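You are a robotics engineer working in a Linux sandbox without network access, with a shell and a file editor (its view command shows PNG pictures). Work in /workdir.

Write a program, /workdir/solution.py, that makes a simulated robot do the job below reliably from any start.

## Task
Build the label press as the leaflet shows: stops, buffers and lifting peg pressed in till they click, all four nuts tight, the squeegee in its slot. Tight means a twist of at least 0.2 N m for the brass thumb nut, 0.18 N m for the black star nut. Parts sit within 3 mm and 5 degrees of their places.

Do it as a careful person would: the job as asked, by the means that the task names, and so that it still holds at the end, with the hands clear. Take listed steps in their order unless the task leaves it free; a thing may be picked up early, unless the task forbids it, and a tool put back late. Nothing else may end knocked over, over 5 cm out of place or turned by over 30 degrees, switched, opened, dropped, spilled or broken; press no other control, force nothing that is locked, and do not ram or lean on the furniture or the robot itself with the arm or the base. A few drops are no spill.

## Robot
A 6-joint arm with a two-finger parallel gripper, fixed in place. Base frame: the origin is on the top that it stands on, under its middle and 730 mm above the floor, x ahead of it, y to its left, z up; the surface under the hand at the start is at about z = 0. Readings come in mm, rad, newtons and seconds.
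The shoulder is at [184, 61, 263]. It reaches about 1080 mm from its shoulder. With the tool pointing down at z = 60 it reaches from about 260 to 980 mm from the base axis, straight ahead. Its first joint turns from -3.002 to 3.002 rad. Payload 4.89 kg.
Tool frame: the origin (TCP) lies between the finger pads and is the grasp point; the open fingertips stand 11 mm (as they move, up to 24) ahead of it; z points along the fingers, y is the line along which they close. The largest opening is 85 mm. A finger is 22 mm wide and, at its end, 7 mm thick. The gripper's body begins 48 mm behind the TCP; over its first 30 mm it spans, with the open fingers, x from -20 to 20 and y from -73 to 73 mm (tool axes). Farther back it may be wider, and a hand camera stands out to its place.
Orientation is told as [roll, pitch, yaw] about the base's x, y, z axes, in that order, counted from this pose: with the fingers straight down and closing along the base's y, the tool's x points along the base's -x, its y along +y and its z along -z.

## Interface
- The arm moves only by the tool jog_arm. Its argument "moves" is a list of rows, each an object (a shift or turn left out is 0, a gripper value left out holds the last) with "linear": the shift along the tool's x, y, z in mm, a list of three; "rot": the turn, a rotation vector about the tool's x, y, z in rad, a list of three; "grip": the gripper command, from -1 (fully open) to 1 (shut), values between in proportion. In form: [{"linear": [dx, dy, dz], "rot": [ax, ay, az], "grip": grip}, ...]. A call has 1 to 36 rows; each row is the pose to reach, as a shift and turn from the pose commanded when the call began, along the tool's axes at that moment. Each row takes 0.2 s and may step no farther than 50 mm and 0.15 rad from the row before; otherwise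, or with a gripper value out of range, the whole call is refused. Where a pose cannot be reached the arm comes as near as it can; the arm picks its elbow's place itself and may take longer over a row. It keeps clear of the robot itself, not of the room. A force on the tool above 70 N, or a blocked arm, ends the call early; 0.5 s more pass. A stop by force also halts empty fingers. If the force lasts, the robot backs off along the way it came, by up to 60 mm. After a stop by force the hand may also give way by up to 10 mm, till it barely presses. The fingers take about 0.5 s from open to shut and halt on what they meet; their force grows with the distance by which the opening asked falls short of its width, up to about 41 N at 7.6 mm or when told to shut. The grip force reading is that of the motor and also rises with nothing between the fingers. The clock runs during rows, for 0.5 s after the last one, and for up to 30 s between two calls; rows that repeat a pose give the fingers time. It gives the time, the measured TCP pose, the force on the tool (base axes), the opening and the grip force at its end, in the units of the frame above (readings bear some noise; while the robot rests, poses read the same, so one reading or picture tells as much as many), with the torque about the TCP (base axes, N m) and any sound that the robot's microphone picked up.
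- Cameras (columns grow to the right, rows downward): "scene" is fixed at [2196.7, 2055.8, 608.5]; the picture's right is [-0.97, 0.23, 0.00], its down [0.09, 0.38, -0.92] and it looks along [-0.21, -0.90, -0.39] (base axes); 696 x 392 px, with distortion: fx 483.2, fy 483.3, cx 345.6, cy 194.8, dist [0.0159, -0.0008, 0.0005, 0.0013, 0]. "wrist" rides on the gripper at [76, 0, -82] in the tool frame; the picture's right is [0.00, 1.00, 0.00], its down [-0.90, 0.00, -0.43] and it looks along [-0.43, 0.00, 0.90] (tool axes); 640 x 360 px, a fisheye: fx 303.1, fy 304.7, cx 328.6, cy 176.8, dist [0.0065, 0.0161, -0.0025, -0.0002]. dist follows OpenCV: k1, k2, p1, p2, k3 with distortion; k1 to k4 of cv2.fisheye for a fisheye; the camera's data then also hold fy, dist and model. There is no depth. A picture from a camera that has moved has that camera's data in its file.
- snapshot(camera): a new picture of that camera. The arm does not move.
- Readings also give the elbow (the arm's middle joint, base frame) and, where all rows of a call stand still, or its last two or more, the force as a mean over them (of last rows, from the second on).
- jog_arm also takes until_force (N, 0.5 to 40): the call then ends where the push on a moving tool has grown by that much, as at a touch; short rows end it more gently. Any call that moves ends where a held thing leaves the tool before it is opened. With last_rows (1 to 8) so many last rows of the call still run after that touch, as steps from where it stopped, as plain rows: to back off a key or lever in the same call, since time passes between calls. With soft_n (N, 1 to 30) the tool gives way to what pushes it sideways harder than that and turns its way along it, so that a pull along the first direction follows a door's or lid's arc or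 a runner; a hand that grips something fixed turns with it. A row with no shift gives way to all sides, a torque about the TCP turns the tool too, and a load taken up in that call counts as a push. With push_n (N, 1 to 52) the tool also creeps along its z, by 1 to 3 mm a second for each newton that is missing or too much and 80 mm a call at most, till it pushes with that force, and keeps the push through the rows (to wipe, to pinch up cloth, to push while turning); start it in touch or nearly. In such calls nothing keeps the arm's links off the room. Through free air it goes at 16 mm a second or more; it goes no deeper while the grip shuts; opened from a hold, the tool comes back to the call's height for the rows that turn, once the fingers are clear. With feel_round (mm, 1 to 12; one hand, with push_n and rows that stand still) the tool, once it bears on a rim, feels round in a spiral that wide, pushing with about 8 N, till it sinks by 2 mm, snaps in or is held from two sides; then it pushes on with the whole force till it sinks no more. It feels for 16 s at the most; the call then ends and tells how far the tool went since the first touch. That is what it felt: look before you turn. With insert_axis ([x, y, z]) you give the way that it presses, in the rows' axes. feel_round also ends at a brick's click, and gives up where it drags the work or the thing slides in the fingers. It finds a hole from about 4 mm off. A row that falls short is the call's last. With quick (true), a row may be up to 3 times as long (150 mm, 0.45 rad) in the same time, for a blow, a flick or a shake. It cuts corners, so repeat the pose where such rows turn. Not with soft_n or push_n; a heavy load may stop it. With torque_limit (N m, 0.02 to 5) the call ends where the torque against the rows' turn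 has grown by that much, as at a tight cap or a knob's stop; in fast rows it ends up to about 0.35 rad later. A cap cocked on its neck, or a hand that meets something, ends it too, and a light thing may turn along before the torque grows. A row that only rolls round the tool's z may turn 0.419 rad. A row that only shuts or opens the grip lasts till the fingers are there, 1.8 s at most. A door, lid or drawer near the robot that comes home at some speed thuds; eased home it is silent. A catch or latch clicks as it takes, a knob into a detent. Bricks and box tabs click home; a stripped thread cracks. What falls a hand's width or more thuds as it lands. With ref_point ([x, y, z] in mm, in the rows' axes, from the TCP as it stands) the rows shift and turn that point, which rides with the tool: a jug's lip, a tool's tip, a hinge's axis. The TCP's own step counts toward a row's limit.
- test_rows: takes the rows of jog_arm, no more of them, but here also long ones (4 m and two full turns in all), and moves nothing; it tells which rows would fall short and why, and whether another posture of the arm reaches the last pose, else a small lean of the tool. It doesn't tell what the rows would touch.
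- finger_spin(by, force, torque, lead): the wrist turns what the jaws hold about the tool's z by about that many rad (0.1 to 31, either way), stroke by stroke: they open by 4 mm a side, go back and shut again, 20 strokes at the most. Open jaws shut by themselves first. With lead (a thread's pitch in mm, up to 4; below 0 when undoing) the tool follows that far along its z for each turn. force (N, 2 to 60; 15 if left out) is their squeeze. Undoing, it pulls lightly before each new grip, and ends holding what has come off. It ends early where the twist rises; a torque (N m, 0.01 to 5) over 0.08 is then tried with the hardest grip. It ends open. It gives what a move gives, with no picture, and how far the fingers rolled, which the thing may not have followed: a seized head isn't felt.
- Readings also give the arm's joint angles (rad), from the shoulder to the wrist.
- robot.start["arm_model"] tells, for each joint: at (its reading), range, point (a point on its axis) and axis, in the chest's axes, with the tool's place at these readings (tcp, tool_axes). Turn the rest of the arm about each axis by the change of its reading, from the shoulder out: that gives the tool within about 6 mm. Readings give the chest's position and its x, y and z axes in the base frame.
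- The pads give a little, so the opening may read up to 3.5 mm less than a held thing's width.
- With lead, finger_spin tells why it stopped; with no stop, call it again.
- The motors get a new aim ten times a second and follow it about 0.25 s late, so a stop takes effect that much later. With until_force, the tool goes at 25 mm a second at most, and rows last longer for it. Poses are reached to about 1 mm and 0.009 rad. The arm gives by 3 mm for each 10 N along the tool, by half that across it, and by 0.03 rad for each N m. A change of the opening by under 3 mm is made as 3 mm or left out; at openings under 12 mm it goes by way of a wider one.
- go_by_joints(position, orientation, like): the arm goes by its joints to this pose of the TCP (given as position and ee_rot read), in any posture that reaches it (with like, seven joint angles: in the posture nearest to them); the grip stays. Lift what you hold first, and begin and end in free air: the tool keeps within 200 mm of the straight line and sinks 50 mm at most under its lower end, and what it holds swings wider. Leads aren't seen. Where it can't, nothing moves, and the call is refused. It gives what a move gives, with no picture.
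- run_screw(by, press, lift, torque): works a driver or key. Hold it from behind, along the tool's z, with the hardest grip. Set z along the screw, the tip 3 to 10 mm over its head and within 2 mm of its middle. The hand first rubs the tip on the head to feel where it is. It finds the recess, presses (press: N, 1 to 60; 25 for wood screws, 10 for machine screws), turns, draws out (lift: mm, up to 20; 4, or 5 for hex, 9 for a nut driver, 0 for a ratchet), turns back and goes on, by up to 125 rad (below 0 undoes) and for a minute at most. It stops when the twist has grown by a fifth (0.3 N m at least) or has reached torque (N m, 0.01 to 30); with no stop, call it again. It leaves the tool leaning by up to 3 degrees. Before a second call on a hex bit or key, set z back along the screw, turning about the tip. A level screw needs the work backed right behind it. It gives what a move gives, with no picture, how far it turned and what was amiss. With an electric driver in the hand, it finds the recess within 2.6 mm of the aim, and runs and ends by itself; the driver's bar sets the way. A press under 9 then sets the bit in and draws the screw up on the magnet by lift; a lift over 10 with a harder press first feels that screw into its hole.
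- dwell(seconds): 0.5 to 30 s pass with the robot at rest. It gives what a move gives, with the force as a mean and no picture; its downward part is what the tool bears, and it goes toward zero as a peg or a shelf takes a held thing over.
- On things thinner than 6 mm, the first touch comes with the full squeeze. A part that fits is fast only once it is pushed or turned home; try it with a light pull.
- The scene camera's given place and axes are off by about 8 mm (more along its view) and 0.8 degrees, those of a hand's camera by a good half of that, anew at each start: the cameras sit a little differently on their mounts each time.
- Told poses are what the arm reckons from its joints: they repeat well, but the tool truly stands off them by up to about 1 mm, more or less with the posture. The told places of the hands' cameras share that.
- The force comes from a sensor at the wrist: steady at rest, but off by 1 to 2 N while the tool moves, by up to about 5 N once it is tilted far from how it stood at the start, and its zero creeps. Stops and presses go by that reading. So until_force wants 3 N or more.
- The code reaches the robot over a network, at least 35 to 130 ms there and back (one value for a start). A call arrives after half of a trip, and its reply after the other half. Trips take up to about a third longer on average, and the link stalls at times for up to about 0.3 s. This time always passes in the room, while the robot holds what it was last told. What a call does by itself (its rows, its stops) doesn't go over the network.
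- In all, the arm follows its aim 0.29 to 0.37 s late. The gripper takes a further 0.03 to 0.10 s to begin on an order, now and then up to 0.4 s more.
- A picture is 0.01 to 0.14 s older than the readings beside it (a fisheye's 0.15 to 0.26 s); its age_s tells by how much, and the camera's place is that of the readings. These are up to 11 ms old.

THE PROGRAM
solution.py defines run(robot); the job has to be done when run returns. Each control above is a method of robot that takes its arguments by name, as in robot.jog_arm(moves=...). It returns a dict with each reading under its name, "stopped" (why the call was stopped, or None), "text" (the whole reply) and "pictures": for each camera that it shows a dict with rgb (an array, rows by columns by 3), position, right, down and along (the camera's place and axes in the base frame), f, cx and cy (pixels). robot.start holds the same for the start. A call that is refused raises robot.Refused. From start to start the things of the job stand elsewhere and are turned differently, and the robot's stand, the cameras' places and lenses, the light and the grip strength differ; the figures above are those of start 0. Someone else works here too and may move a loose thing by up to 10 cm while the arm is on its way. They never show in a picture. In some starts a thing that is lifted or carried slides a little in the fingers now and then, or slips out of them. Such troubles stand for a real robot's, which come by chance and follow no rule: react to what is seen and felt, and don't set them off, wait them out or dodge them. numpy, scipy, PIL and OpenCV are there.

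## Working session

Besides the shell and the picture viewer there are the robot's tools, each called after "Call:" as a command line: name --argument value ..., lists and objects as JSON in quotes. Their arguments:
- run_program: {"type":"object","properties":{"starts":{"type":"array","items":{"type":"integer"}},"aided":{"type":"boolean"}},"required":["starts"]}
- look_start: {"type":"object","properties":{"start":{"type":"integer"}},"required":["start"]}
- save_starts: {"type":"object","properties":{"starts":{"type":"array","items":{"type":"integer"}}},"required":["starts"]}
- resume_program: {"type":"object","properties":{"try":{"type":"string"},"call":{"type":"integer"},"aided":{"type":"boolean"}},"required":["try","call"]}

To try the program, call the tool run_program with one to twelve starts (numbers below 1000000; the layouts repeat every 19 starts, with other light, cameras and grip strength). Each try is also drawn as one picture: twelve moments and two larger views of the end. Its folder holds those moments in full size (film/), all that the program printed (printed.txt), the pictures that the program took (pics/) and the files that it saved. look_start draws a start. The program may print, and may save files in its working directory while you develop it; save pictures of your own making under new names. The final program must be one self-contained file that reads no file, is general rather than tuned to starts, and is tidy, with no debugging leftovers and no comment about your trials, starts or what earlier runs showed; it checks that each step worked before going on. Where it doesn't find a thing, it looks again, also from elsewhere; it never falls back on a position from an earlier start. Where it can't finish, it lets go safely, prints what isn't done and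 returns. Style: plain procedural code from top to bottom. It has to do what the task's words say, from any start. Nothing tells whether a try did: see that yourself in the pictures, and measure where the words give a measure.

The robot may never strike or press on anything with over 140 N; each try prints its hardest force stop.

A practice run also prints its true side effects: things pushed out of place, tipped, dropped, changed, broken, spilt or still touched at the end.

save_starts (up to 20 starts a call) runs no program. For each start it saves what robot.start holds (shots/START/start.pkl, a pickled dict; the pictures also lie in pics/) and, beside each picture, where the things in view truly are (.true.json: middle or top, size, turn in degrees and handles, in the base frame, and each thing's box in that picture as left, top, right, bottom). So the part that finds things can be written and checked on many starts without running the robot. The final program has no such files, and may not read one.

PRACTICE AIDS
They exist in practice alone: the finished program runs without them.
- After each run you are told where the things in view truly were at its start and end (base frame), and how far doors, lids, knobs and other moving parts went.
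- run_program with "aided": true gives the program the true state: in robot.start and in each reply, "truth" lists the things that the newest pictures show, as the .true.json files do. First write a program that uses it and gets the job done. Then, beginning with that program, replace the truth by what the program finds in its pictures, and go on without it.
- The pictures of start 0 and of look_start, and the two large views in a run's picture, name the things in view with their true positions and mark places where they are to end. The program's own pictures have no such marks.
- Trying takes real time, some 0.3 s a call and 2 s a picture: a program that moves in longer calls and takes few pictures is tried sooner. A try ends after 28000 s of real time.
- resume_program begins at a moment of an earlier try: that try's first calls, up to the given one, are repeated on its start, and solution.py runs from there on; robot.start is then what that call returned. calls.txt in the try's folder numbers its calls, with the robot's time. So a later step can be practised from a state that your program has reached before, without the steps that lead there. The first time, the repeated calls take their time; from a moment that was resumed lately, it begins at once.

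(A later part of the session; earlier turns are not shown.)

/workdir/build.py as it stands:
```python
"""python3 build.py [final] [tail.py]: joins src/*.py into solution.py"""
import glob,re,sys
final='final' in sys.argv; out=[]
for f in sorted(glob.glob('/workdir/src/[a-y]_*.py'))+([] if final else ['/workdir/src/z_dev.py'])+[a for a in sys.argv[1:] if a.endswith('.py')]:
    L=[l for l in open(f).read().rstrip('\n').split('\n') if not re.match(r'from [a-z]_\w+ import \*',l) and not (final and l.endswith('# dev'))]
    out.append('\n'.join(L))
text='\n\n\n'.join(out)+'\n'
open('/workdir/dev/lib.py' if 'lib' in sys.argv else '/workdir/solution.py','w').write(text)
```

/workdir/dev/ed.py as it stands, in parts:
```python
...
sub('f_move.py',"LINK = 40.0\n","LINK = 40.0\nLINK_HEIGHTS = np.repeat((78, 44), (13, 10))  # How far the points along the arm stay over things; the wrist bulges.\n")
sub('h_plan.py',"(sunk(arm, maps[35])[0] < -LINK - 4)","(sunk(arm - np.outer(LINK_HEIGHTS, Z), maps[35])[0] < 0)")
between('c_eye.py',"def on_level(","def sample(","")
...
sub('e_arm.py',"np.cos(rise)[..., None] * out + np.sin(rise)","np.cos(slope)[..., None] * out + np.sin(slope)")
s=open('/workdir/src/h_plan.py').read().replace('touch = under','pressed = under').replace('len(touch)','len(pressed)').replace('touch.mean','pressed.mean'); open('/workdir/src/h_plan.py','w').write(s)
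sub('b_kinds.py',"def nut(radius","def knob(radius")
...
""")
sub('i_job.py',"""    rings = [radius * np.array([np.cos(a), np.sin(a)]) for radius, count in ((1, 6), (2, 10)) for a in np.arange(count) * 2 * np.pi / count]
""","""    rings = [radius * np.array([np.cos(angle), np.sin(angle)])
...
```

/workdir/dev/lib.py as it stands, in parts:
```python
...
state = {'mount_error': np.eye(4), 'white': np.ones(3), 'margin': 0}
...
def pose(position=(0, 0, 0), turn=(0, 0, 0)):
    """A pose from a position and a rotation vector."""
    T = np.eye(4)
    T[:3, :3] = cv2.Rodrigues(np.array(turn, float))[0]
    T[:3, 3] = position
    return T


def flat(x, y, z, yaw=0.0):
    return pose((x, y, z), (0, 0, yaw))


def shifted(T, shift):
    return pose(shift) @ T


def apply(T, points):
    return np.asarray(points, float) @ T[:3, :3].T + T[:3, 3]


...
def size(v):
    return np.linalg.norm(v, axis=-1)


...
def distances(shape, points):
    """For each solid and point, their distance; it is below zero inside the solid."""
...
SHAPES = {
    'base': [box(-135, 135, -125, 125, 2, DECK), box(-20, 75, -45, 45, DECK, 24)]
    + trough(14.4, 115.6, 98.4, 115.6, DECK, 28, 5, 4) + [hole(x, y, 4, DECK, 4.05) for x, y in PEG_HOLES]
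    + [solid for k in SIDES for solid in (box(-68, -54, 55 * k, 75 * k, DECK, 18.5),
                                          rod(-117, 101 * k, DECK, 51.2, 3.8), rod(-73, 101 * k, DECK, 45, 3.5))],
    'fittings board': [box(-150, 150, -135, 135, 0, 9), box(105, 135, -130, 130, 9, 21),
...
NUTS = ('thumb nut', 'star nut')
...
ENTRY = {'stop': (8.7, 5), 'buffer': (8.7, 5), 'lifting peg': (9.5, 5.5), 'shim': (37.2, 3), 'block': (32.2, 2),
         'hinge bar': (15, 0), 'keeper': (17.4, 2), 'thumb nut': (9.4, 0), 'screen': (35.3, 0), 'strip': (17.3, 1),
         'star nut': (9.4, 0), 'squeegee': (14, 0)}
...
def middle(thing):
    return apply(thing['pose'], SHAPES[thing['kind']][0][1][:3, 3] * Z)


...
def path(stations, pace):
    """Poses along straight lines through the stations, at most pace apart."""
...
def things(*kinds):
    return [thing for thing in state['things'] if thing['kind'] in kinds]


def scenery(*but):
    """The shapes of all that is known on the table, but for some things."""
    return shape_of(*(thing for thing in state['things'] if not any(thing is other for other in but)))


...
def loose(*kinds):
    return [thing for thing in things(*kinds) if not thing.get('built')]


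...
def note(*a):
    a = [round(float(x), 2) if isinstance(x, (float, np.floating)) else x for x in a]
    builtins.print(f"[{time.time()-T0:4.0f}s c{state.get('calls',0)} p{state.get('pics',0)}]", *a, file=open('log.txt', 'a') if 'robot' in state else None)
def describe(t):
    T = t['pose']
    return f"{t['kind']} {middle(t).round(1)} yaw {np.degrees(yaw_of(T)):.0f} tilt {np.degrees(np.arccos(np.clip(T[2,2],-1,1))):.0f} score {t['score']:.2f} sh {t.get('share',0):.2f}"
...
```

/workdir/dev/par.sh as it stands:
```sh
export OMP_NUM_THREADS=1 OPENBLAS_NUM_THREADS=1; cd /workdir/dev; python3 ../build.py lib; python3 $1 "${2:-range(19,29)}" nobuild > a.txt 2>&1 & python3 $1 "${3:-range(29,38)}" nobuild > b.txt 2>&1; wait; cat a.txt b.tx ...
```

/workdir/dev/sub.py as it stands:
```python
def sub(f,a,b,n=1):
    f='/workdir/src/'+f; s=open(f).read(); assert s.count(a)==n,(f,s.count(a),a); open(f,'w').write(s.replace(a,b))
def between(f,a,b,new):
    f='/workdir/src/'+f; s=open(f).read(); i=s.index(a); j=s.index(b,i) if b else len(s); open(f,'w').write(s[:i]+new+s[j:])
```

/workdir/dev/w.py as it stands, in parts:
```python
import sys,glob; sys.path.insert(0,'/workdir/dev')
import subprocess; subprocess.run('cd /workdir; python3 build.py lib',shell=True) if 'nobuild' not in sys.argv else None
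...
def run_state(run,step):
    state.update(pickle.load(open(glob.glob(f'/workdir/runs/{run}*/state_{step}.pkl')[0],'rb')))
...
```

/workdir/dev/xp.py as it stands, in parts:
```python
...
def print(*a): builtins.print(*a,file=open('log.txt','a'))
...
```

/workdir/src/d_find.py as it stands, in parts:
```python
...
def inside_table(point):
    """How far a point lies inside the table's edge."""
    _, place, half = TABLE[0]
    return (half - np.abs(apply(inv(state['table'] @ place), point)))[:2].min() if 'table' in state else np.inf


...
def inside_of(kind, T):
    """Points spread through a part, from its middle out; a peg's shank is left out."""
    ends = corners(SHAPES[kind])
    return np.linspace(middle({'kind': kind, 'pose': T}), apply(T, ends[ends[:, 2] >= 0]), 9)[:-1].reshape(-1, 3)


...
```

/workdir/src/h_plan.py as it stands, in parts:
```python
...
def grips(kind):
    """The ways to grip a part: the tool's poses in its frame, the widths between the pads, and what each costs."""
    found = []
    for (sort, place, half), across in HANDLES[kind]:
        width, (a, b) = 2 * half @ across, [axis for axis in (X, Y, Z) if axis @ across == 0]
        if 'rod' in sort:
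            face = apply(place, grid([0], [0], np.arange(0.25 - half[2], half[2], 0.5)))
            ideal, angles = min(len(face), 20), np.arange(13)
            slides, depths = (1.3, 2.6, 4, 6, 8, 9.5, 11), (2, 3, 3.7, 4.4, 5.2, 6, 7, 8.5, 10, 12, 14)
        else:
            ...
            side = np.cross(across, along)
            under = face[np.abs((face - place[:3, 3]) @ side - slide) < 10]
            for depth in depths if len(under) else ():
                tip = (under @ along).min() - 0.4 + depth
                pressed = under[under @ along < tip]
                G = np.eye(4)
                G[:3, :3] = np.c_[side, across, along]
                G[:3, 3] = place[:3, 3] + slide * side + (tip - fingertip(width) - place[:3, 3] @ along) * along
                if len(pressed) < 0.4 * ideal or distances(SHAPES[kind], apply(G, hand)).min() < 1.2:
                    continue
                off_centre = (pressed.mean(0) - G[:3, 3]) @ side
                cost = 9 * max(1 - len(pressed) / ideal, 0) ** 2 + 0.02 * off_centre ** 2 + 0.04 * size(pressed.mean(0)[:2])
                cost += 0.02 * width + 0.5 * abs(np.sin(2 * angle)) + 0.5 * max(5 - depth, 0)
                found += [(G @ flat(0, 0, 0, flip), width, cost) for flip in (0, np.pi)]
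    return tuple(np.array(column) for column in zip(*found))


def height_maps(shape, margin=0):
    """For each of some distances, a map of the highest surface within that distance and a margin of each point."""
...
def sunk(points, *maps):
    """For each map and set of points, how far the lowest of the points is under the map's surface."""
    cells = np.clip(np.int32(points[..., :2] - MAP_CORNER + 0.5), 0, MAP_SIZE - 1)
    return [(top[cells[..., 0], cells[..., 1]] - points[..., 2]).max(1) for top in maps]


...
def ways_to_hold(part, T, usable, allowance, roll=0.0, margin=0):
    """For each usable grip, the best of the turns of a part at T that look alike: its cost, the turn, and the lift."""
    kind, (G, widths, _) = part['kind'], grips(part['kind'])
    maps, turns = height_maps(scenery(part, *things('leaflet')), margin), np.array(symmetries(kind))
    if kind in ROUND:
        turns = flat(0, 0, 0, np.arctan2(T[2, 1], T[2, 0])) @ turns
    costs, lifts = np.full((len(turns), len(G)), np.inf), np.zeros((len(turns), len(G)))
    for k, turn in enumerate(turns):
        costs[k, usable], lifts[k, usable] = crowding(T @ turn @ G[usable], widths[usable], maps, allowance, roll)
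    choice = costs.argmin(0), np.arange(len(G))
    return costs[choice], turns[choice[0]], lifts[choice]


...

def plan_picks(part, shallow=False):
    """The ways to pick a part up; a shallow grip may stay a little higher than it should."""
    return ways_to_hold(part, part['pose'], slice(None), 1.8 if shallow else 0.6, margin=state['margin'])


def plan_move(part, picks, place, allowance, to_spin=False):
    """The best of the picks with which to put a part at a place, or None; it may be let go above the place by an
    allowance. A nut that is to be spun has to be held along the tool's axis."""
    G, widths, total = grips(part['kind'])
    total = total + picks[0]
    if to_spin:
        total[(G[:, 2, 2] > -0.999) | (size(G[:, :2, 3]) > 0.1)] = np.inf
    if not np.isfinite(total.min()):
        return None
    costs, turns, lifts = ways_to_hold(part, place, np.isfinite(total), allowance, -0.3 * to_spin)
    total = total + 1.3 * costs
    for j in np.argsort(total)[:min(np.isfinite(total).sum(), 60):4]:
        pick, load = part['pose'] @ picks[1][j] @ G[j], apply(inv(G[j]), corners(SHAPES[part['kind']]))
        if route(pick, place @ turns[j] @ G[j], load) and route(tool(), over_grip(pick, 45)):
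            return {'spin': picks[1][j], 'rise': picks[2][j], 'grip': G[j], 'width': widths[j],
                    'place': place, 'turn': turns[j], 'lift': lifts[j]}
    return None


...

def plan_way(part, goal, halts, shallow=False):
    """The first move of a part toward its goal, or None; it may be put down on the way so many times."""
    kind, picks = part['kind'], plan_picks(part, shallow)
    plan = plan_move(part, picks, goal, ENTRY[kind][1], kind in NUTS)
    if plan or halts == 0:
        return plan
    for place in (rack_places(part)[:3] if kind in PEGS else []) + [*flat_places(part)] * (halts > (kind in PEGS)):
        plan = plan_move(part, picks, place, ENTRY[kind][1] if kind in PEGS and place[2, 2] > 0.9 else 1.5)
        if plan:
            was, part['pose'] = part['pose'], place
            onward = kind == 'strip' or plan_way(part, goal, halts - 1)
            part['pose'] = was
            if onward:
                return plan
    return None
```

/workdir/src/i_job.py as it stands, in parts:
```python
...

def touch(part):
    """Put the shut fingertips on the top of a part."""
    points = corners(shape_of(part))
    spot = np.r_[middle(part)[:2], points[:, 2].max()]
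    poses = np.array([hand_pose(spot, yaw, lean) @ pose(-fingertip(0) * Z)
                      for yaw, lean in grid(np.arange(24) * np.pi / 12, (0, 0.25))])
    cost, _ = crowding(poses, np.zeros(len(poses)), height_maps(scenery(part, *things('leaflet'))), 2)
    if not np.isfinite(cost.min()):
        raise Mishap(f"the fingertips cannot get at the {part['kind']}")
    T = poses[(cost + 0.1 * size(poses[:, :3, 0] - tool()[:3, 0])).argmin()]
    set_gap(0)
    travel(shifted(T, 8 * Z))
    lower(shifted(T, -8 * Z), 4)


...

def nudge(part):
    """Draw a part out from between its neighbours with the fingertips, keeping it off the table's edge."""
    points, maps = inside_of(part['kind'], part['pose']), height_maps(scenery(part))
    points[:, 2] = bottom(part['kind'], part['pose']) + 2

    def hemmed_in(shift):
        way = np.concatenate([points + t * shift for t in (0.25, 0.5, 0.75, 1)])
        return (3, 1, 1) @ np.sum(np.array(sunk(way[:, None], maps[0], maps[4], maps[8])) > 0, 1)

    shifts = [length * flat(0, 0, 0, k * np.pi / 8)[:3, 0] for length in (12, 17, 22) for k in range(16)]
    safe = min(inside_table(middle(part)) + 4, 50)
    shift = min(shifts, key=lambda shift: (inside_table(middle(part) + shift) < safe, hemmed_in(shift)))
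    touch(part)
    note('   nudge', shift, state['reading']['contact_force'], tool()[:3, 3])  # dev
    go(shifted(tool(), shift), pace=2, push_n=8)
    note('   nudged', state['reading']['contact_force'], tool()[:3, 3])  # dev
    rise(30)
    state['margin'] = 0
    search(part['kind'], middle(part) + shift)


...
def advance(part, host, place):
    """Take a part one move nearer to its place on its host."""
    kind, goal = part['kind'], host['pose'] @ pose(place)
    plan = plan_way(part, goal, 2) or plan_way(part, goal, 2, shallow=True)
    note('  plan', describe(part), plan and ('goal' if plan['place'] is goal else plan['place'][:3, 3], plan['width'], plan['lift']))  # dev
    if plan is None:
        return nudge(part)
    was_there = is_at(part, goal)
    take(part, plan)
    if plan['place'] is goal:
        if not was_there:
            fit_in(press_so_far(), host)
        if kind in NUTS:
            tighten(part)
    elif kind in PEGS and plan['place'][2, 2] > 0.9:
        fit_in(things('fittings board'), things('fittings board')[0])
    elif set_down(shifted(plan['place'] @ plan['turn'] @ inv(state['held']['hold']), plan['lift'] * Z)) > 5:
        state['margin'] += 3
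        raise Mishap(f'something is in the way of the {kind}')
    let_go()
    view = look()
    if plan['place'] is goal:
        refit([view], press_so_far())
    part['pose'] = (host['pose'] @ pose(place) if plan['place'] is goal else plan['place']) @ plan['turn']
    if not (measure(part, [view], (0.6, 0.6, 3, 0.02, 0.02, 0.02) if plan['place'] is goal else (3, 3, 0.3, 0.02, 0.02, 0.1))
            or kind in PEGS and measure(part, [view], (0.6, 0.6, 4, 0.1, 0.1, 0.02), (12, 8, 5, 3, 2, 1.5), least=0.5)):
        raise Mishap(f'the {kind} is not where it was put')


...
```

```bash
cd /workdir; python3 - <<'E'
import sys; sys.path.insert(0,'/workdir/dev')
from sub import *
sub('h_plan.py','''    """The ways to grip a part: the tool's poses in its frame, the widths between the pads, and what each costs."""''',
'''    """The ways to grip a part: the tool's poses in its frame, the widths between the pads, what each costs, and
    whether it is firm; one that is not takes hold with a corner of the pads."""''')
sub('h_plan.py','''                if len(pressed) < 0.4 * ideal or distances(SHAPES[kind], apply(G, hand)).min() < 1.2:
''','''                share = len(pressed) / ideal
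                if share < (0.4 if 'rod' in sort else 0.15) or distances(SHAPES[kind], apply(G, hand)).min() < 1.2:
''')
sub('h_plan.py','''9 * max(1 - len(pressed) / ideal, 0) ** 2''','''9 * max(1 - share, 0) ** 2''')
sub('h_plan.py','''width, cost) for flip''','''width, cost, share >= 0.4) for flip''')
sub('h_plan.py','''kind, (G, widths, _) = part''','''kind, (G, widths, _, _) = part''')
sub('h_plan.py','''G, widths, total = grips(''','''G, widths, total, _ = grips(''')
between('h_plan.py','def plan_picks(','def plan_move(','''def plan_picks(part, firmly=True):
    is_firm = grips(part['kind'])[3]
    return ways_to_hold(part, part['pose'], is_firm | (not firmly), 0.6, margin=state['margin'])


''')
sub('h_plan.py','halts, shallow=False):','halts, firmly=True):')
sub('h_plan.py','plan_picks(part, shallow)','plan_picks(part, firmly)')
sub('i_job.py','shallow=True','firmly=False')
between('i_job.py','def nudge(','    touch(part)\n    note(\'   nudge\'','''def nudge(part):
    """Draw a part with the fingertips to where it can be gripped."""
    shift = plan_nudge(part)
''')
open('/workdir/src/h_plan.py','a').write('''

def plan_nudge(part):
    """A level shift that takes a part out from between its neighbours and no nearer to falling off the table."""
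    was, start, maps = part['pose'], middle(part), height_maps(scenery(part))
    points = inside_of(part['kind'], was)

    def trouble(shift):
        way = np.concatenate([points + t * shift for t in (0.25, 0.5, 0.75, 1)])
        in_the_way = np.mean(sunk(way[:, None], maps[0])[0] > 0)
        hemmed_in = np.mean(np.array(sunk(points[:, None] + shift, maps[4], maps[8])) > 0)
        overhang = max(min(inside_table(start), 35) - inside_table(start + shift), 0)
        return 100 * in_the_way + 10 * hemmed_in + 0.5 * overhang + 0.04 * size(shift)

    def grip_cost(shift):
        part['pose'] = shifted(was, shift)
        cost = (grips(part['kind'])[2] + ways_to_hold(part, part['pose'], grips(part['kind'])[3], 0.6, margin=2)[0]).min()
        part['pose'] = was
        return min(cost, 20)

    shifts = [length * flat(0, 0, 0, k * np.pi / 8)[:3, 0] for length in (12, 17, 22, 35, 55, 80) for k in range(16)]
    return min(sorted(shifts, key=trouble)[:20], key=lambda shift: trouble(shift) + grip_cost(shift))
''')
E
sed -n '/^def nudge/,/^# ---/p' src/i_job.py
cd dev; cat > y7.py <<'E'
from w import *
rng=np.random.default_rng(0)
for run in eval(sys.argv[1]):
    run_state(run,15)
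    state['reading']={'position':[450,-300,200],'ee_rot':[0,0,0],'finger_gap':20}; state.setdefault('margin',0)
    part=loose('strip')[0]; P=part['pose']
    goal=things('hinge bar')[0]['pose']@pose((31,0,26))
    print(run,'edge',state['table'][0,3].round()+210,describe(things('screen board')[0])[:45],describe(things('base')[0])[:40])
    for k in range(5):
        part['pose']=P@pose(rng.normal(0,1,3)*(1,1,.5)*(k>0),rng.normal(0,1,3)*(.005,.03,.01)*(k>0)*(abs(P[2,2])<.995))
        o=[]
        for sh in (True,False):
            p=plan_way(part,goal,2,sh)
            o.append(p and (p['place'] is goal,p['grip'][:3,3].round(1).tolist(),p['grip'][:3,2].round(2).tolist(),round(float(p['rise']),1)))
        t=time.time(); n=plan_nudge(part).round() if k<2 else ''
        print('  ',describe(part)[6:45],*o,n,round(time.time()-t),flush=True)
E
bash par.sh y7.py "['042_start99','039_start80','039_start76']" "['039_start81','040_start88','041_start90']"
```

```text
def nudge(part):
    """Draw a part with the fingertips to where it can be gripped."""
    shift = plan_nudge(part)
    touch(part)
    note('   nudge', shift, state['reading']['contact_force'], tool()[:3, 3])  # dev
    go(shifted(tool(), shift), pace=2, push_n=8)
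    note('   nudged', state['reading']['contact_force'], tool()[:3, 3])  # dev
    rise(30)
    state['margin'] = 0
    search(part['kind'], middle(part) + shift)


# ---------------------------------------------------------------- the job
042_start99 edge 651.0 screen board [ 446.9 -763.7    4.5] yaw -2 ti base [ 442.3 -436.7    7.6] yaw -1 tilt 
   [ 626.9 -729.8   10.3] yaw 164 tilt 11  None (True, [0.0, 4.1, 27.2], [0.0, -0.5, -0.87], 0.5) [ 0. 12.  0.] 2
   [ 625.4 -730.4   10.3] yaw 164 tilt 12  None (True, [0.0, 39.6, 28.6], [0.0, -0.5, -0.87], -0.0) [ 7. 16.  0.] 2
   [ 629.  -730.3    9.2] yaw 164 tilt 12  None (True, [0.0, 39.6, 28.6], [0.0, -0.5, -0.87], -0.0)  0
   [ 626.3 -730.7   10.4] yaw 164 tilt 13  None (True, [0.0, 39.6, 28.6], [0.0, -0.5, -0.87], -0.0)  0
   [ 626.  -729.7   10.1] yaw 164 tilt 12  None (True, [0.0, -54.6, 28.6], [0.0, 0.5, -0.87], -0.0)  0
039_start80 edge 650.0 screen board [ 446.3 -764.6    4.5] yaw -2 ti base [ 441.9 -438.2    7.8] yaw -0 tilt 
   [ 627.  -731.    10.9] yaw 164 tilt 10  (False, [0.0, -12.7, 25.9], [0.0, -0.5, -0.87], 0.4) (True, [0.0, 4.1, 27.2], [0.0, -0.5, -0.87], 0.3) [ 0. 17.  0.] 2
   [ 627.8 -731.1   11.2] yaw 165 tilt 12  None (True, [0.0, 4.1, 27.2], [0.0, -0.5, -0.87], -0.0) [ 0. 12.  0.] 2
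   [ 625.3 -731.4   11.3] yaw 165 tilt 7 s (False, [0.0, -27.7, 26.0], [0.0, -0.5, -0.87], -0.0) (True, [0.0, 4.1, 27.2], [0.0, -0.5, -0.87], 0.4)  0
   [ 624.9 -731.8   11.5] yaw 164 tilt 10  (False, [0.0, -2.2, 26.2], [0.0, -0.5, -0.87], 0.4) (True, [0.0, 56.2, 28.2], [0.0, -0.26, -0.97], 0.5)  0
   [ 628.3 -731.8   10.9] yaw 163 tilt 12  None (True, [0.0, -39.6, 28.6], [0.0, 0.5, -0.87], -0.0)  0
039_start76 edge 650.0 screen board [ 438.8 -632.8    4.5] yaw 3 til base [ 440.2 -337.4    8.3] yaw -1 tilt 
   [ 631.2 -598.     4. ] yaw 4 tilt 0 sco (True, [0.0, -4.0, 26.4], [0.0, 0.0, -1.0], -0.0) (True, [0.0, 4.0, 26.4], [0.0, 0.0, -1.0], -0.0) [ 0. 35.  0.] 1
   [ 632.7 -596.5    4.3] yaw 4 tilt 0 sco (True, [0.0, -13.0, 26.4], [0.0, 0.0, -1.0], -0.0) (True, [0.0, 13.0, 26.4], [0.0, 0.0, -1.0], -0.0) [ 0. 12.  0.] 1
   [ 632.3 -598.5    4.9] yaw 4 tilt 0 sco (True, [0.0, -0.0, 26.4], [0.0, 0.0, -1.0], -0.0) (True, [0.0, -0.0, 26.4], [0.0, 0.0, -1.0], -0.0)  0
   [ 631.1 -596.     4.1] yaw 4 tilt 0 sco (True, [0.0, -4.0, 26.4], [0.0, 0.0, -1.0], -0.0) (True, [0.0, 4.0, 26.4], [0.0, 0.0, -1.0], -0.0)  0
   [ 629.9 -597.4    4.3] yaw 4 tilt 0 sco (True, [0.0, -8.0, 26.4], [0.0, 0.0, -1.0], -0.0) (True, [0.0, 8.0, 26.4], [0.0, 0.0, -1.0], -0.0)  0
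039_start81 edge 650.0 screen board [ 436.1 -777.     4.5] yaw -1 ti base [ 441.  -438.1    7.7] yaw -1 tilt 
   [ 613.4 -739.4    9.5] yaw -0 tilt 34 s None None [ 0. 12.  0.] 1
   [ 614.2 -738.4    8.5] yaw -0 tilt 33 s None None [ 0. 12.  0.] 1
   [ 611.1 -739.6   10.4] yaw -1 tilt 34 s None None  0
   [ 613.7 -738.4    9.3] yaw -0 tilt 33 s None None  0
   [ 613.9 -739.3    8.7] yaw -0 tilt 34 s None None  0
040_start88 edge 650.0 screen board [ 439.  -767.3    4.5] yaw 7 til base [ 441.7 -436.9    7.8] yaw -1 tilt 
   [ 623.9 -755.2    4. ] yaw 10 tilt 0 sc None None [ 0. 80.  0.] 1
   [ 623.3 -755.5    4.4] yaw 10 tilt 0 sc None None [ 0. 80.  0.] 1
   [ 625.1 -754.2    4.1] yaw 10 tilt 0 sc None None  0
   [ 625.5 -753.6    4.2] yaw 10 tilt 0 sc None None  0
   [ 622.6 -755.1    4.2] yaw 10 tilt 0 sc None None  0
041_start90 edge 650.0 screen board [ 432.  -772.2    4.5] yaw 2 til base [ 441.1 -438.1    7.7] yaw -1 tilt 
   [ 619.8 -740.6    4. ] yaw -3 tilt 0 sc None (True, [0.0, -69.6, 28.6], [0.0, 0.5, -0.87], 0.2) [ 5. 11.  0.] 1
   [ 621.5 -739.4    4.3] yaw -3 tilt 0 sc (True, [0.0, -60.0, 26.4], [0.0, 0.0, -1.0], -0.0) (True, [0.0, 60.0, 26.4], [0.0, 0.0, -1.0], -0.0) [ 5. 11.  0.] 1
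   [ 620.8 -741.3    4.9] yaw -3 tilt 0 sc (True, [0.0, -48.0, 26.4], [0.0, 0.0, -1.0], -0.0) (True, [0.0, -48.0, 26.4], [0.0, 0.0, -1.0], -0.0)  0
   [ 620.  -738.6    4.1] yaw -3 tilt 0 sc None (True, [0.0, -69.0, 29.5], [0.0, 0.26, -0.97], 0.6)  0
   [ 618.6 -739.9    4.3] yaw -3 tilt 0 sc None None  0
```

```bash
cd /workdir; python3 - <<'E'
import sys; sys.path.insert(0,'/workdir/dev')
from sub import *
sub('h_plan.py','''    """The first move of a part toward its goal, or None; it may be put down on the way so many times."""''',
'''    """The first move of a part toward its goal, or None; it may be put down on the way so many times, and has to
    be if it is not gripped firmly."""''')
sub('h_plan.py','''    plan = plan_move(part, picks, goal, ENTRY[kind][1], kind in NUTS)
''','''    plan = plan_move(part, picks, goal, ENTRY[kind][1], kind in NUTS) if firmly else None
''')
E
python3 build.py final; python3 dev/unused.py; python3 build.py; cd dev; sed -i 's/range(5)/range(3)/; s/if k<2 else/if k<0 else/' y7.py; bash par.sh y7.py "['042_start99']" "['041_start90']"
```

```text
unused top ['run'] dups []
undefined set()
lines 1629 long []
042_start99 edge 651.0 screen board [ 446.9 -763.7    4.5] yaw -2 ti base [ 442.3 -436.7    7.6] yaw -1 tilt 
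   [ 626.9 -729.8   10.3] yaw 164 tilt 11  None (False, [0.0, 4.1, 27.2], [0.0, -0.5, -0.87], 0.5)  0
   [ 625.4 -730.4   10.3] yaw 164 tilt 12  None (False, [0.0, -69.6, 28.6], [0.0, 0.5, -0.87], -0.0)  0
   [ 629.  -730.3    9.2] yaw 164 tilt 12  None (False, [0.0, 39.6, 28.6], [0.0, -0.5, -0.87], -0.0)  0
041_start90 edge 650.0 screen board [ 432.  -772.2    4.5] yaw 2 til base [ 441.1 -438.1    7.7] yaw -1 tilt 
   [ 619.8 -740.6    4. ] yaw -3 tilt 0 sc None (False, [0.0, -69.6, 28.6], [0.0, 0.5, -0.87], 0.2)  0
   [ 621.2 -739.7    3.6] yaw -3 tilt 0 sc (True, [0.0, -48.0, 26.4], [0.0, 0.0, -1.0], -0.0) (False, [0.0, 48.0, 26.4], [0.0, 0.0, -1.0], -0.0)  0
   [ 617.5 -740.7    3.4] yaw -3 tilt 0 sc None None  0
```

Call:
run_program --starts '[99,100,107,109,97,146]'

```text
start 99: the program ran to its end; ended at 1675 s after 593 calls; force stops 0; side effects: none; picture: runs/048_start99/film.png
truly, at the start (base frame, mm): press base middle [442.0, -439.0, 26.0], turned 90.0 degrees; blue shim middle [417.0, -229.0, 20.0], turned 90.0 degrees; white bearing block middle [330.0, -194.0, 16.0], turned 180.0 degrees; keeper plate middle [417.0, -109.0, 21.0], turned 90.0 degrees; blue shim middle [417.0, -169.0, 20.0], turned 90.0 degrees; white bearing block middle [330.0, -84.0, 16.0], turned 180.0 degrees; keeper plate middle [417.0, -49.0, 21.0], turned 90.0 degrees; hinge bar middle [539.0, -860.0, 31.0], turned 83.0 degrees; label screen middle [361.0, -849.0, 18.0], turned 109.0 degrees; orange clamp strip middle [626.0, -731.0, 11.0], turned -105.0 degrees; small squeegee middle [371.0, -656.0, 38.0], turned 88.0 degrees; red lay stop middle [475.0, -160.0, 16.0], turned 105.0 degrees; red lay stop middle [341.0, -263.0, 16.0], turned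 170.0 degrees; black buffer middle [524.0, -72.0, 18.0], turned 164.0 degrees; brass thumb nut middle [484.0, -265.0, 17.0], turned 131.0 degrees; black star nut middle [500.0, -109.0, 17.0], turned 90.0 degrees
truly, at the end (base frame, mm): press base middle [442.0, -438.0, 26.0], turned 90.0 degrees; blue shim middle [346.0, -538.0, 16.0], turned 90.0 degrees; white bearing block middle [346.0, -538.0, 26.0], turned -91.0 degrees; keeper plate middle [348.0, -337.0, 38.0], turned 90.0 degrees; white bearing block middle [348.0, -336.0, 26.0], turned -90.0 degrees; keeper plate middle [346.0, -538.0, 38.0], turned 90.0 degrees; hinge bar middle [365.0, -437.0, 41.0], turned 89.0 degrees; label screen middle [462.0, -439.0, 36.0], turned 89.0 degrees; orange clamp strip middle [377.0, -437.0, 49.0], turned 89.0 degrees; small squeegee middle [507.0, -332.0, 43.0], turned 90.0 degrees; brass thumb nut middle [324.0, -538.0, 50.0], turned 106.0 degrees; brass thumb nut middle [326.0, -336.0, 50.0], turned -50.0 degrees; black star nut middle [378.0, -482.0, 61.0], turned 65.0 degrees; black star nut middle [379.0, -392.0, 61.0], turned 3.0 degrees; yellow lifting peg middle [546.0, -441.0, 52.0], turned 50.0 degrees; fittings board middle [442.0, -139.0, 11.0], turned 90.0 degrees
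truly, parts that move: white proof box left side turns from 90 (shut) to 0 (open) degrees: 0 at the start, 0 to 0 on the way, 0 at the end
The press is built.

start 100: the program ran to its end; ended at 1745 s after 653 calls; force stops 0; side effects: none; picture: runs/048_start100/film.png
truly, at the start (base frame, mm): press base middle [442.0, -439.0, 26.0], turned 90.0 degrees; blue shim middle [417.0, -229.0, 19.0], turned 90.0 degrees; white bearing block middle [323.0, -238.0, 16.0], turned -68.0 degrees; keeper plate middle [416.0, -109.0, 21.0], turned 90.0 degrees; blue shim middle [417.0, -169.0, 19.0], turned 90.0 degrees; white bearing block middle [313.0, -56.0, 16.0], turned 0.0 degrees; keeper plate middle [416.0, -49.0, 21.0], turned 90.0 degrees; hinge bar middle [531.0, -749.0, 31.0], turned -97.0 degrees; label screen middle [313.0, -847.0, 18.0], turned 154.0 degrees; orange clamp strip middle [614.0, -739.0, 9.0], turned -90.0 degrees; small squeegee middle [358.0, -671.0, 38.0], turned 90.0 degrees; red lay stop middle [532.0, -233.0, 16.0], turned -168.0 degrees; red lay stop middle [478.0, -266.0, 16.0], turned 110.0 degrees; red lay stop middle [562.0, -161.0, 22.0], turned 90.0 degrees; black buffer middle [354.0, -89.0, 18.0], turned 0.0 degrees; black buffer middle [334.0, -160.0, 18.0], turned 0.0 degrees
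truly, at the end (base frame, mm): press base middle [441.0, -438.0, 26.0], turned 89.0 degrees; white bearing block middle [347.0, -336.0, 26.0], turned -90.0 degrees; keeper plate middle [347.0, -336.0, 37.0], turned 90.0 degrees; white bearing block middle [345.0, -538.0, 26.0], turned -91.0 degrees; keeper plate middle [345.0, -537.0, 37.0], turned 89.0 degrees; hinge bar middle [364.0, -436.0, 41.0], turned 89.0 degrees; label screen middle [461.0, -438.0, 36.0], turned 89.0 degrees; orange clamp strip middle [378.0, -437.0, 49.0], turned -91.0 degrees; small squeegee middle [507.0, -331.0, 43.0], turned 90.0 degrees; brass thumb nut middle [325.0, -335.0, 49.0], turned 58.0 degrees; black star nut middle [377.0, -481.0, 61.0], turned 60.0 degrees; black star nut middle [378.0, -391.0, 61.0], turned 119.0 degrees; yellow lifting peg middle [545.0, -439.0, 52.0], turned 51.0 degrees; press leaflet middle [158.0, -383.0, 133.0], turned 81.0 degrees; fittings board middle [442.0, -139.0, 10.0], turned 90.0 degrees; screen board middle [437.0, -777.0, 11.0], turned 90.0 degrees
truly, parts that move: white proof box left lid wing turns from 90 (shut) to 0 (open) degrees: 0 at the start, 0 to 0 on the way, 0 at the end; white proof box lid flap turns from 90 (shut) to 0 (open) degrees: 0 at the start, 0 to 0 on the way, 0 at the end; white proof box lid turns from 90 (shut) to 0 (open) degrees: 0 at the start, 0 to 0 on the way, 0 at the end; white proof box left side turns from 90 (shut) to 0 (open) degrees: 0 at the start, 0 to 0 on the way, 0 at the end
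block: the block is not where it was
strip: there is no free way
strip: there is no free way
strip: there is no free way
strip: there is no free way
The press is built.

start 107: the program ran to its end; ended at 1826 s after 674 calls; force stops 0; side effects: none; picture: runs/048_start107/film.png
truly, at the start (base frame, mm): press base middle [442.0, -439.0, 26.0], turned 90.0 degrees; blue shim middle [417.0, -229.0, 20.0], turned 90.0 degrees; white bearing block middle [320.0, -155.0, 16.0], turned -73.0 degrees; keeper plate middle [417.0, -109.0, 21.0], turned 90.0 degrees; blue shim middle [417.0, -169.0, 20.0], turned 90.0 degrees; white bearing block middle [329.0, -12.0, 16.0], turned -107.0 degrees; keeper plate middle [417.0, -49.0, 21.0], turned 90.0 degrees; hinge bar middle [548.0, -786.0, 31.0], turned 97.0 degrees; label screen middle [375.0, -816.0, 18.0], turned 97.0 degrees; orange clamp strip middle [624.0, -756.0, 4.0], turned -80.0 degrees; small squeegee middle [392.0, -653.0, 38.0], turned -91.0 degrees; red lay stop middle [526.0, -166.0, 16.0], turned -152.0 degrees; red lay stop middle [562.0, -205.0, 22.0], turned 90.0 degrees; red lay stop middle [428.0, -269.0, 16.0], turned -33.0 degrees; black buffer middle [483.0, -176.0, 18.0], turned -149.0 degrees; black buffer middle [538.0, -70.0, 18.0], turned -16.0 degrees
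truly, at the end (base frame, mm): press base middle [441.0, -437.0, 26.0], turned 89.0 degrees; blue shim middle [345.0, -537.0, 17.0], turned 89.0 degrees; white bearing block middle [345.0, -538.0, 26.0], turned -91.0 degrees; keeper plate middle [348.0, -336.0, 38.0], turned 89.0 degrees; blue shim middle [348.0, -335.0, 17.0], turned 89.0 degrees; white bearing block middle [348.0, -336.0, 26.0], turned -91.0 degrees; keeper plate middle [345.0, -537.0, 38.0], turned 89.0 degrees; hinge bar middle [364.0, -436.0, 41.0], turned 89.0 degrees; label screen middle [461.0, -437.0, 36.0], turned 90.0 degrees; orange clamp strip middle [378.0, -435.0, 49.0], turned -91.0 degrees; small squeegee middle [508.0, -331.0, 43.0], turned -91.0 degrees; brass thumb nut middle [326.0, -335.0, 50.0], turned -120.0 degrees; brass thumb nut middle [323.0, -537.0, 50.0], turned 31.0 degrees; black star nut middle [377.0, -481.0, 61.0], turned 118.0 degrees; black star nut middle [378.0, -391.0, 61.0], turned 37.0 degrees; yellow lifting peg middle [546.0, -438.0, 52.0], turned 174.0 degrees
truly, parts that move: white proof box left lid wing turns from 90 (shut) to 0 (open) degrees: 0 at the start, 0 to 0 on the way, 0 at the end; white proof box left back ear turns from 90 (shut) to 0 (open) degrees: 0 at the start, 0 to 0 on the way, 0 at the end; white proof box left front ear turns from 90 (shut) to 0 (open) degrees: -0 at the start, -0 to -0 on the way, -0 at the end
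buffer: the buffer is not where it was
The press is built.

start 109: the program ran to its end; ended at 1576 s after 554 calls; force stops 0; side effects: none; picture: runs/048_start109/film.png
truly, at the start (base frame, mm): press base middle [441.0, -439.0, 26.0], turned 90.0 degrees; blue shim middle [416.0, -229.0, 20.0], turned 90.0 degrees; white bearing block middle [329.0, -194.0, 16.0], turned -180.0 degrees; keeper plate middle [416.0, -109.0, 21.0], turned 90.0 degrees; blue shim middle [416.0, -169.0, 20.0], turned 90.0 degrees; white bearing block middle [325.0, -109.0, 16.0], turned -77.0 degrees; keeper plate middle [416.0, -49.0, 21.0], turned 90.0 degrees; hinge bar middle [514.0, -769.0, 31.0], turned 92.0 degrees; label screen middle [326.0, -854.0, 18.0], turned -153.0 degrees; orange clamp strip middle [620.0, -740.0, 4.0], turned 87.0 degrees; small squeegee middle [417.0, -677.0, 38.0], turned 113.0 degrees; red lay stop middle [561.0, -248.0, 22.0], turned 90.0 degrees; red lay stop middle [440.0, -263.0, 16.0], turned 138.0 degrees; red lay stop middle [486.0, -212.0, 16.0], turned -143.0 degrees; black buffer middle [367.0, -268.0, 18.0], turned -76.0 degrees; black buffer middle [561.0, -72.0, 23.0], turned 90.0 degrees
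truly, at the end (base frame, mm): press base middle [441.0, -437.0, 26.0], turned 89.0 degrees; blue shim middle [344.0, -536.0, 17.0], turned 90.0 degrees; white bearing block middle [344.0, -537.0, 26.0], turned 89.0 degrees; keeper plate middle [347.0, -334.0, 38.0], turned 89.0 degrees; blue shim middle [348.0, -335.0, 17.0], turned 89.0 degrees; white bearing block middle [347.0, -334.0, 26.0], turned -91.0 degrees; keeper plate middle [344.0, -536.0, 38.0], turned 89.0 degrees; hinge bar middle [363.0, -434.0, 41.0], turned 89.0 degrees; label screen middle [460.0, -438.0, 36.0], turned 88.0 degrees; orange clamp strip middle [376.0, -434.0, 49.0], turned 89.0 degrees; small squeegee middle [507.0, -330.0, 43.0], turned -91.0 degrees; brass thumb nut middle [325.0, -334.0, 50.0], turned -175.0 degrees; brass thumb nut middle [322.0, -536.0, 50.0], turned -128.0 degrees; black star nut middle [376.0, -480.0, 61.0], turned 80.0 degrees; black star nut middle [377.0, -390.0, 61.0], turned 166.0 degrees; yellow lifting peg middle [544.0, -441.0, 52.0], turned -4.0 degrees
truly, parts that move: white proof box left lid wing turns from 90 (shut) to 0 (open) degrees: 0 at the start, 0 to 0 on the way, 0 at the end; white proof box lid flap turns from 90 (shut) to 0 (open) degrees: 0 at the start, 0 to 0 on the way, 0 at the end; white proof box lid turns from 90 (shut) to 0 (open) degrees: 0 at the start, 0 to 0 on the way, 0 at the end; white proof box left back ear turns from 90 (shut) to 0 (open) degrees: 0 at the start, 0 to 0 on the way, 0 at the end
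The press is built.

start 97: the program ran to its end; ended at 1625 s after 595 calls; force stops 0; side effects: none; picture: runs/048_start97/film.png
truly, at the start (base frame, mm): press base middle [467.0, -426.0, 26.0], turned -91.0 degrees; blue shim middle [417.0, -229.0, 20.0], turned 90.0 degrees; white bearing block middle [330.0, -194.0, 16.0], turned -180.0 degrees; keeper plate middle [417.0, -109.0, 21.0], turned 90.0 degrees; blue shim middle [417.0, -169.0, 20.0], turned 90.0 degrees; white bearing block middle [324.0, -107.0, 16.0], turned -67.0 degrees; keeper plate middle [417.0, -49.0, 21.0], turned 90.0 degrees; hinge bar middle [523.0, -728.0, 31.0], turned 91.0 degrees; label screen middle [346.0, -860.0, 18.0], turned -41.0 degrees; orange clamp strip middle [590.0, -727.0, 21.0], turned 91.0 degrees; small squeegee middle [387.0, -700.0, 38.0], turned -102.0 degrees; red lay stop middle [399.0, -264.0, 16.0], turned 172.0 degrees; red lay stop middle [531.0, -101.0, 16.0], turned 47.0 degrees; red lay stop middle [343.0, -247.0, 16.0], turned -163.0 degrees; black buffer middle [563.0, -160.0, 23.0], turned -65.0 degrees; black buffer middle [491.0, -109.0, 18.0], turned 70.0 degrees
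truly, at the end (base frame, mm): press base middle [466.0, -425.0, 26.0], turned -91.0 degrees; white bearing block middle [562.0, -325.0, 26.0], turned -91.0 degrees; keeper plate middle [560.0, -526.0, 38.0], turned 90.0 degrees; blue shim middle [560.0, -527.0, 17.0], turned 89.0 degrees; white bearing block middle [560.0, -526.0, 26.0], turned -90.0 degrees; keeper plate middle [562.0, -324.0, 38.0], turned 90.0 degrees; hinge bar middle [544.0, -425.0, 41.0], turned -91.0 degrees; label screen middle [446.0, -424.0, 36.0], turned -91.0 degrees; orange clamp strip middle [530.0, -424.0, 49.0], turned 90.0 degrees; small squeegee middle [400.0, -531.0, 43.0], turned -91.0 degrees; brass thumb nut middle [585.0, -325.0, 50.0], turned 114.0 degrees; brass thumb nut middle [582.0, -527.0, 50.0], turned 77.0 degrees; black star nut middle [531.0, -380.0, 61.0], turned -130.0 degrees; yellow lifting peg middle [362.0, -422.0, 52.0], turned 40.0 degrees; screen board middle [440.0, -729.0, 12.0], turned 91.0 degrees; press leaflet middle [132.0, -389.0, 133.0], turned 91.0 degrees
truly, parts that move: white proof box front wall turns from 90 (shut) to 0 (open) degrees: -0 at the start, -0 to -0 on the way, -0 at the end; white proof box left lid wing turns from 90 (shut) to 0 (open) degrees: 0 at the start, 0 to 0 on the way, 0 at the end; white proof box left back ear turns from 90 (shut) to 0 (open) degrees: 0 at the start, 0 to 0 on the way, 0 at the end; white proof box lid turns from 90 (shut) to 0 (open) degrees: 0 at the start, 0 to 0 on the way, 0 at the end; white proof box left side turns from 90 (shut) to 0 (open) degrees: 0 at the start, 0 to 0 on the way, 0 at the end
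stop: the fingers did not get down beside the stop
The press is built.

start 146: the program ran to its end; ended at 1688 s after 609 calls; force stops 0; side effects: none; picture: runs/048_start146/film.png
truly, at the start (base frame, mm): press base middle [442.0, -439.0, 26.0], turned 90.0 degrees; blue shim middle [411.0, -227.0, 20.0], turned 89.0 degrees; white bearing block middle [325.0, -190.0, 16.0], turned 179.0 degrees; keeper plate middle [414.0, -107.0, 21.0], turned 89.0 degrees; blue shim middle [413.0, -167.0, 20.0], turned 89.0 degrees; white bearing block middle [328.0, -80.0, 16.0], turned 179.0 degrees; keeper plate middle [415.0, -47.0, 21.0], turned 89.0 degrees; hinge bar middle [522.0, -762.0, 31.0], turned 91.0 degrees; label screen middle [350.0, -839.0, 18.0], turned -57.0 degrees; orange clamp strip middle [589.0, -761.0, 21.0], turned 91.0 degrees; small squeegee middle [381.0, -685.0, 38.0], turned 96.0 degrees; red lay stop middle [526.0, -265.0, 16.0], turned 95.0 degrees; red lay stop middle [557.0, -206.0, 22.0], turned 89.0 degrees; red lay stop middle [475.0, -195.0, 16.0], turned 110.0 degrees; black buffer middle [559.0, -118.0, 23.0], turned 89.0 degrees; black buffer middle [357.0, -12.0, 18.0], turned 103.0 degrees
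truly, at the end (base frame, mm): press base middle [441.0, -438.0, 26.0], turned 89.0 degrees; blue shim middle [346.0, -538.0, 17.0], turned 90.0 degrees; white bearing block middle [347.0, -336.0, 26.0], turned -90.0 degrees; keeper plate middle [345.0, -537.0, 38.0], turned 90.0 degrees; blue shim middle [347.0, -335.0, 17.0], turned 90.0 degrees; white bearing block middle [345.0, -538.0, 26.0], turned -90.0 degrees; keeper plate middle [348.0, -336.0, 38.0], turned 90.0 degrees; hinge bar middle [363.0, -435.0, 41.0], turned 89.0 degrees; label screen middle [460.0, -437.0, 36.0], turned 89.0 degrees; orange clamp strip middle [377.0, -436.0, 49.0], turned -91.0 degrees; small squeegee middle [508.0, -331.0, 43.0], turned 90.0 degrees; brass thumb nut middle [323.0, -537.0, 50.0], turned 45.0 degrees; brass thumb nut middle [326.0, -335.0, 50.0], turned -60.0 degrees; black star nut middle [377.0, -390.0, 61.0], turned -1.0 degrees; black star nut middle [376.0, -480.0, 61.0], turned 74.0 degrees; yellow lifting peg middle [544.0, -439.0, 52.0], turned 62.0 degrees
truly, parts that move: white proof box left side turns from 90 (shut) to 0 (open) degrees: 0 at the start, 0 to 0 on the way, 0 at the end; white proof box back wall turns from 90 (shut) to 0 (open) degrees: -0 at the start, -0 to -0 on the way, -0 at the end; white proof box left lid wing turns from 90 (shut) to 0 (open) degrees: 0 at the start, 0 to 0 on the way, 0 at the end; white proof box front wall turns from 90 (shut) to 0 (open) degrees: -0 at the start, -0 to -0 on the way, -0 at the end; white proof box lid flap turns from 90 (shut) to 0 (open) degrees: 0 at the start, 0 to 0 on the way, 0 at the end; white proof box lid turns from 90 (shut) to 0 (open) degrees: 0 at the start, 0 to 0 on the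 way, 0 at the end; white proof box right lid wing turns from 90 (shut) to 0 (open) degrees: 0 at the start, 0 to 0 on the way, 0 at the end
block: the hand was stopped on its way
block: the block is not where it was
screen: the screen has shifted in the fingers
The press is built.
```

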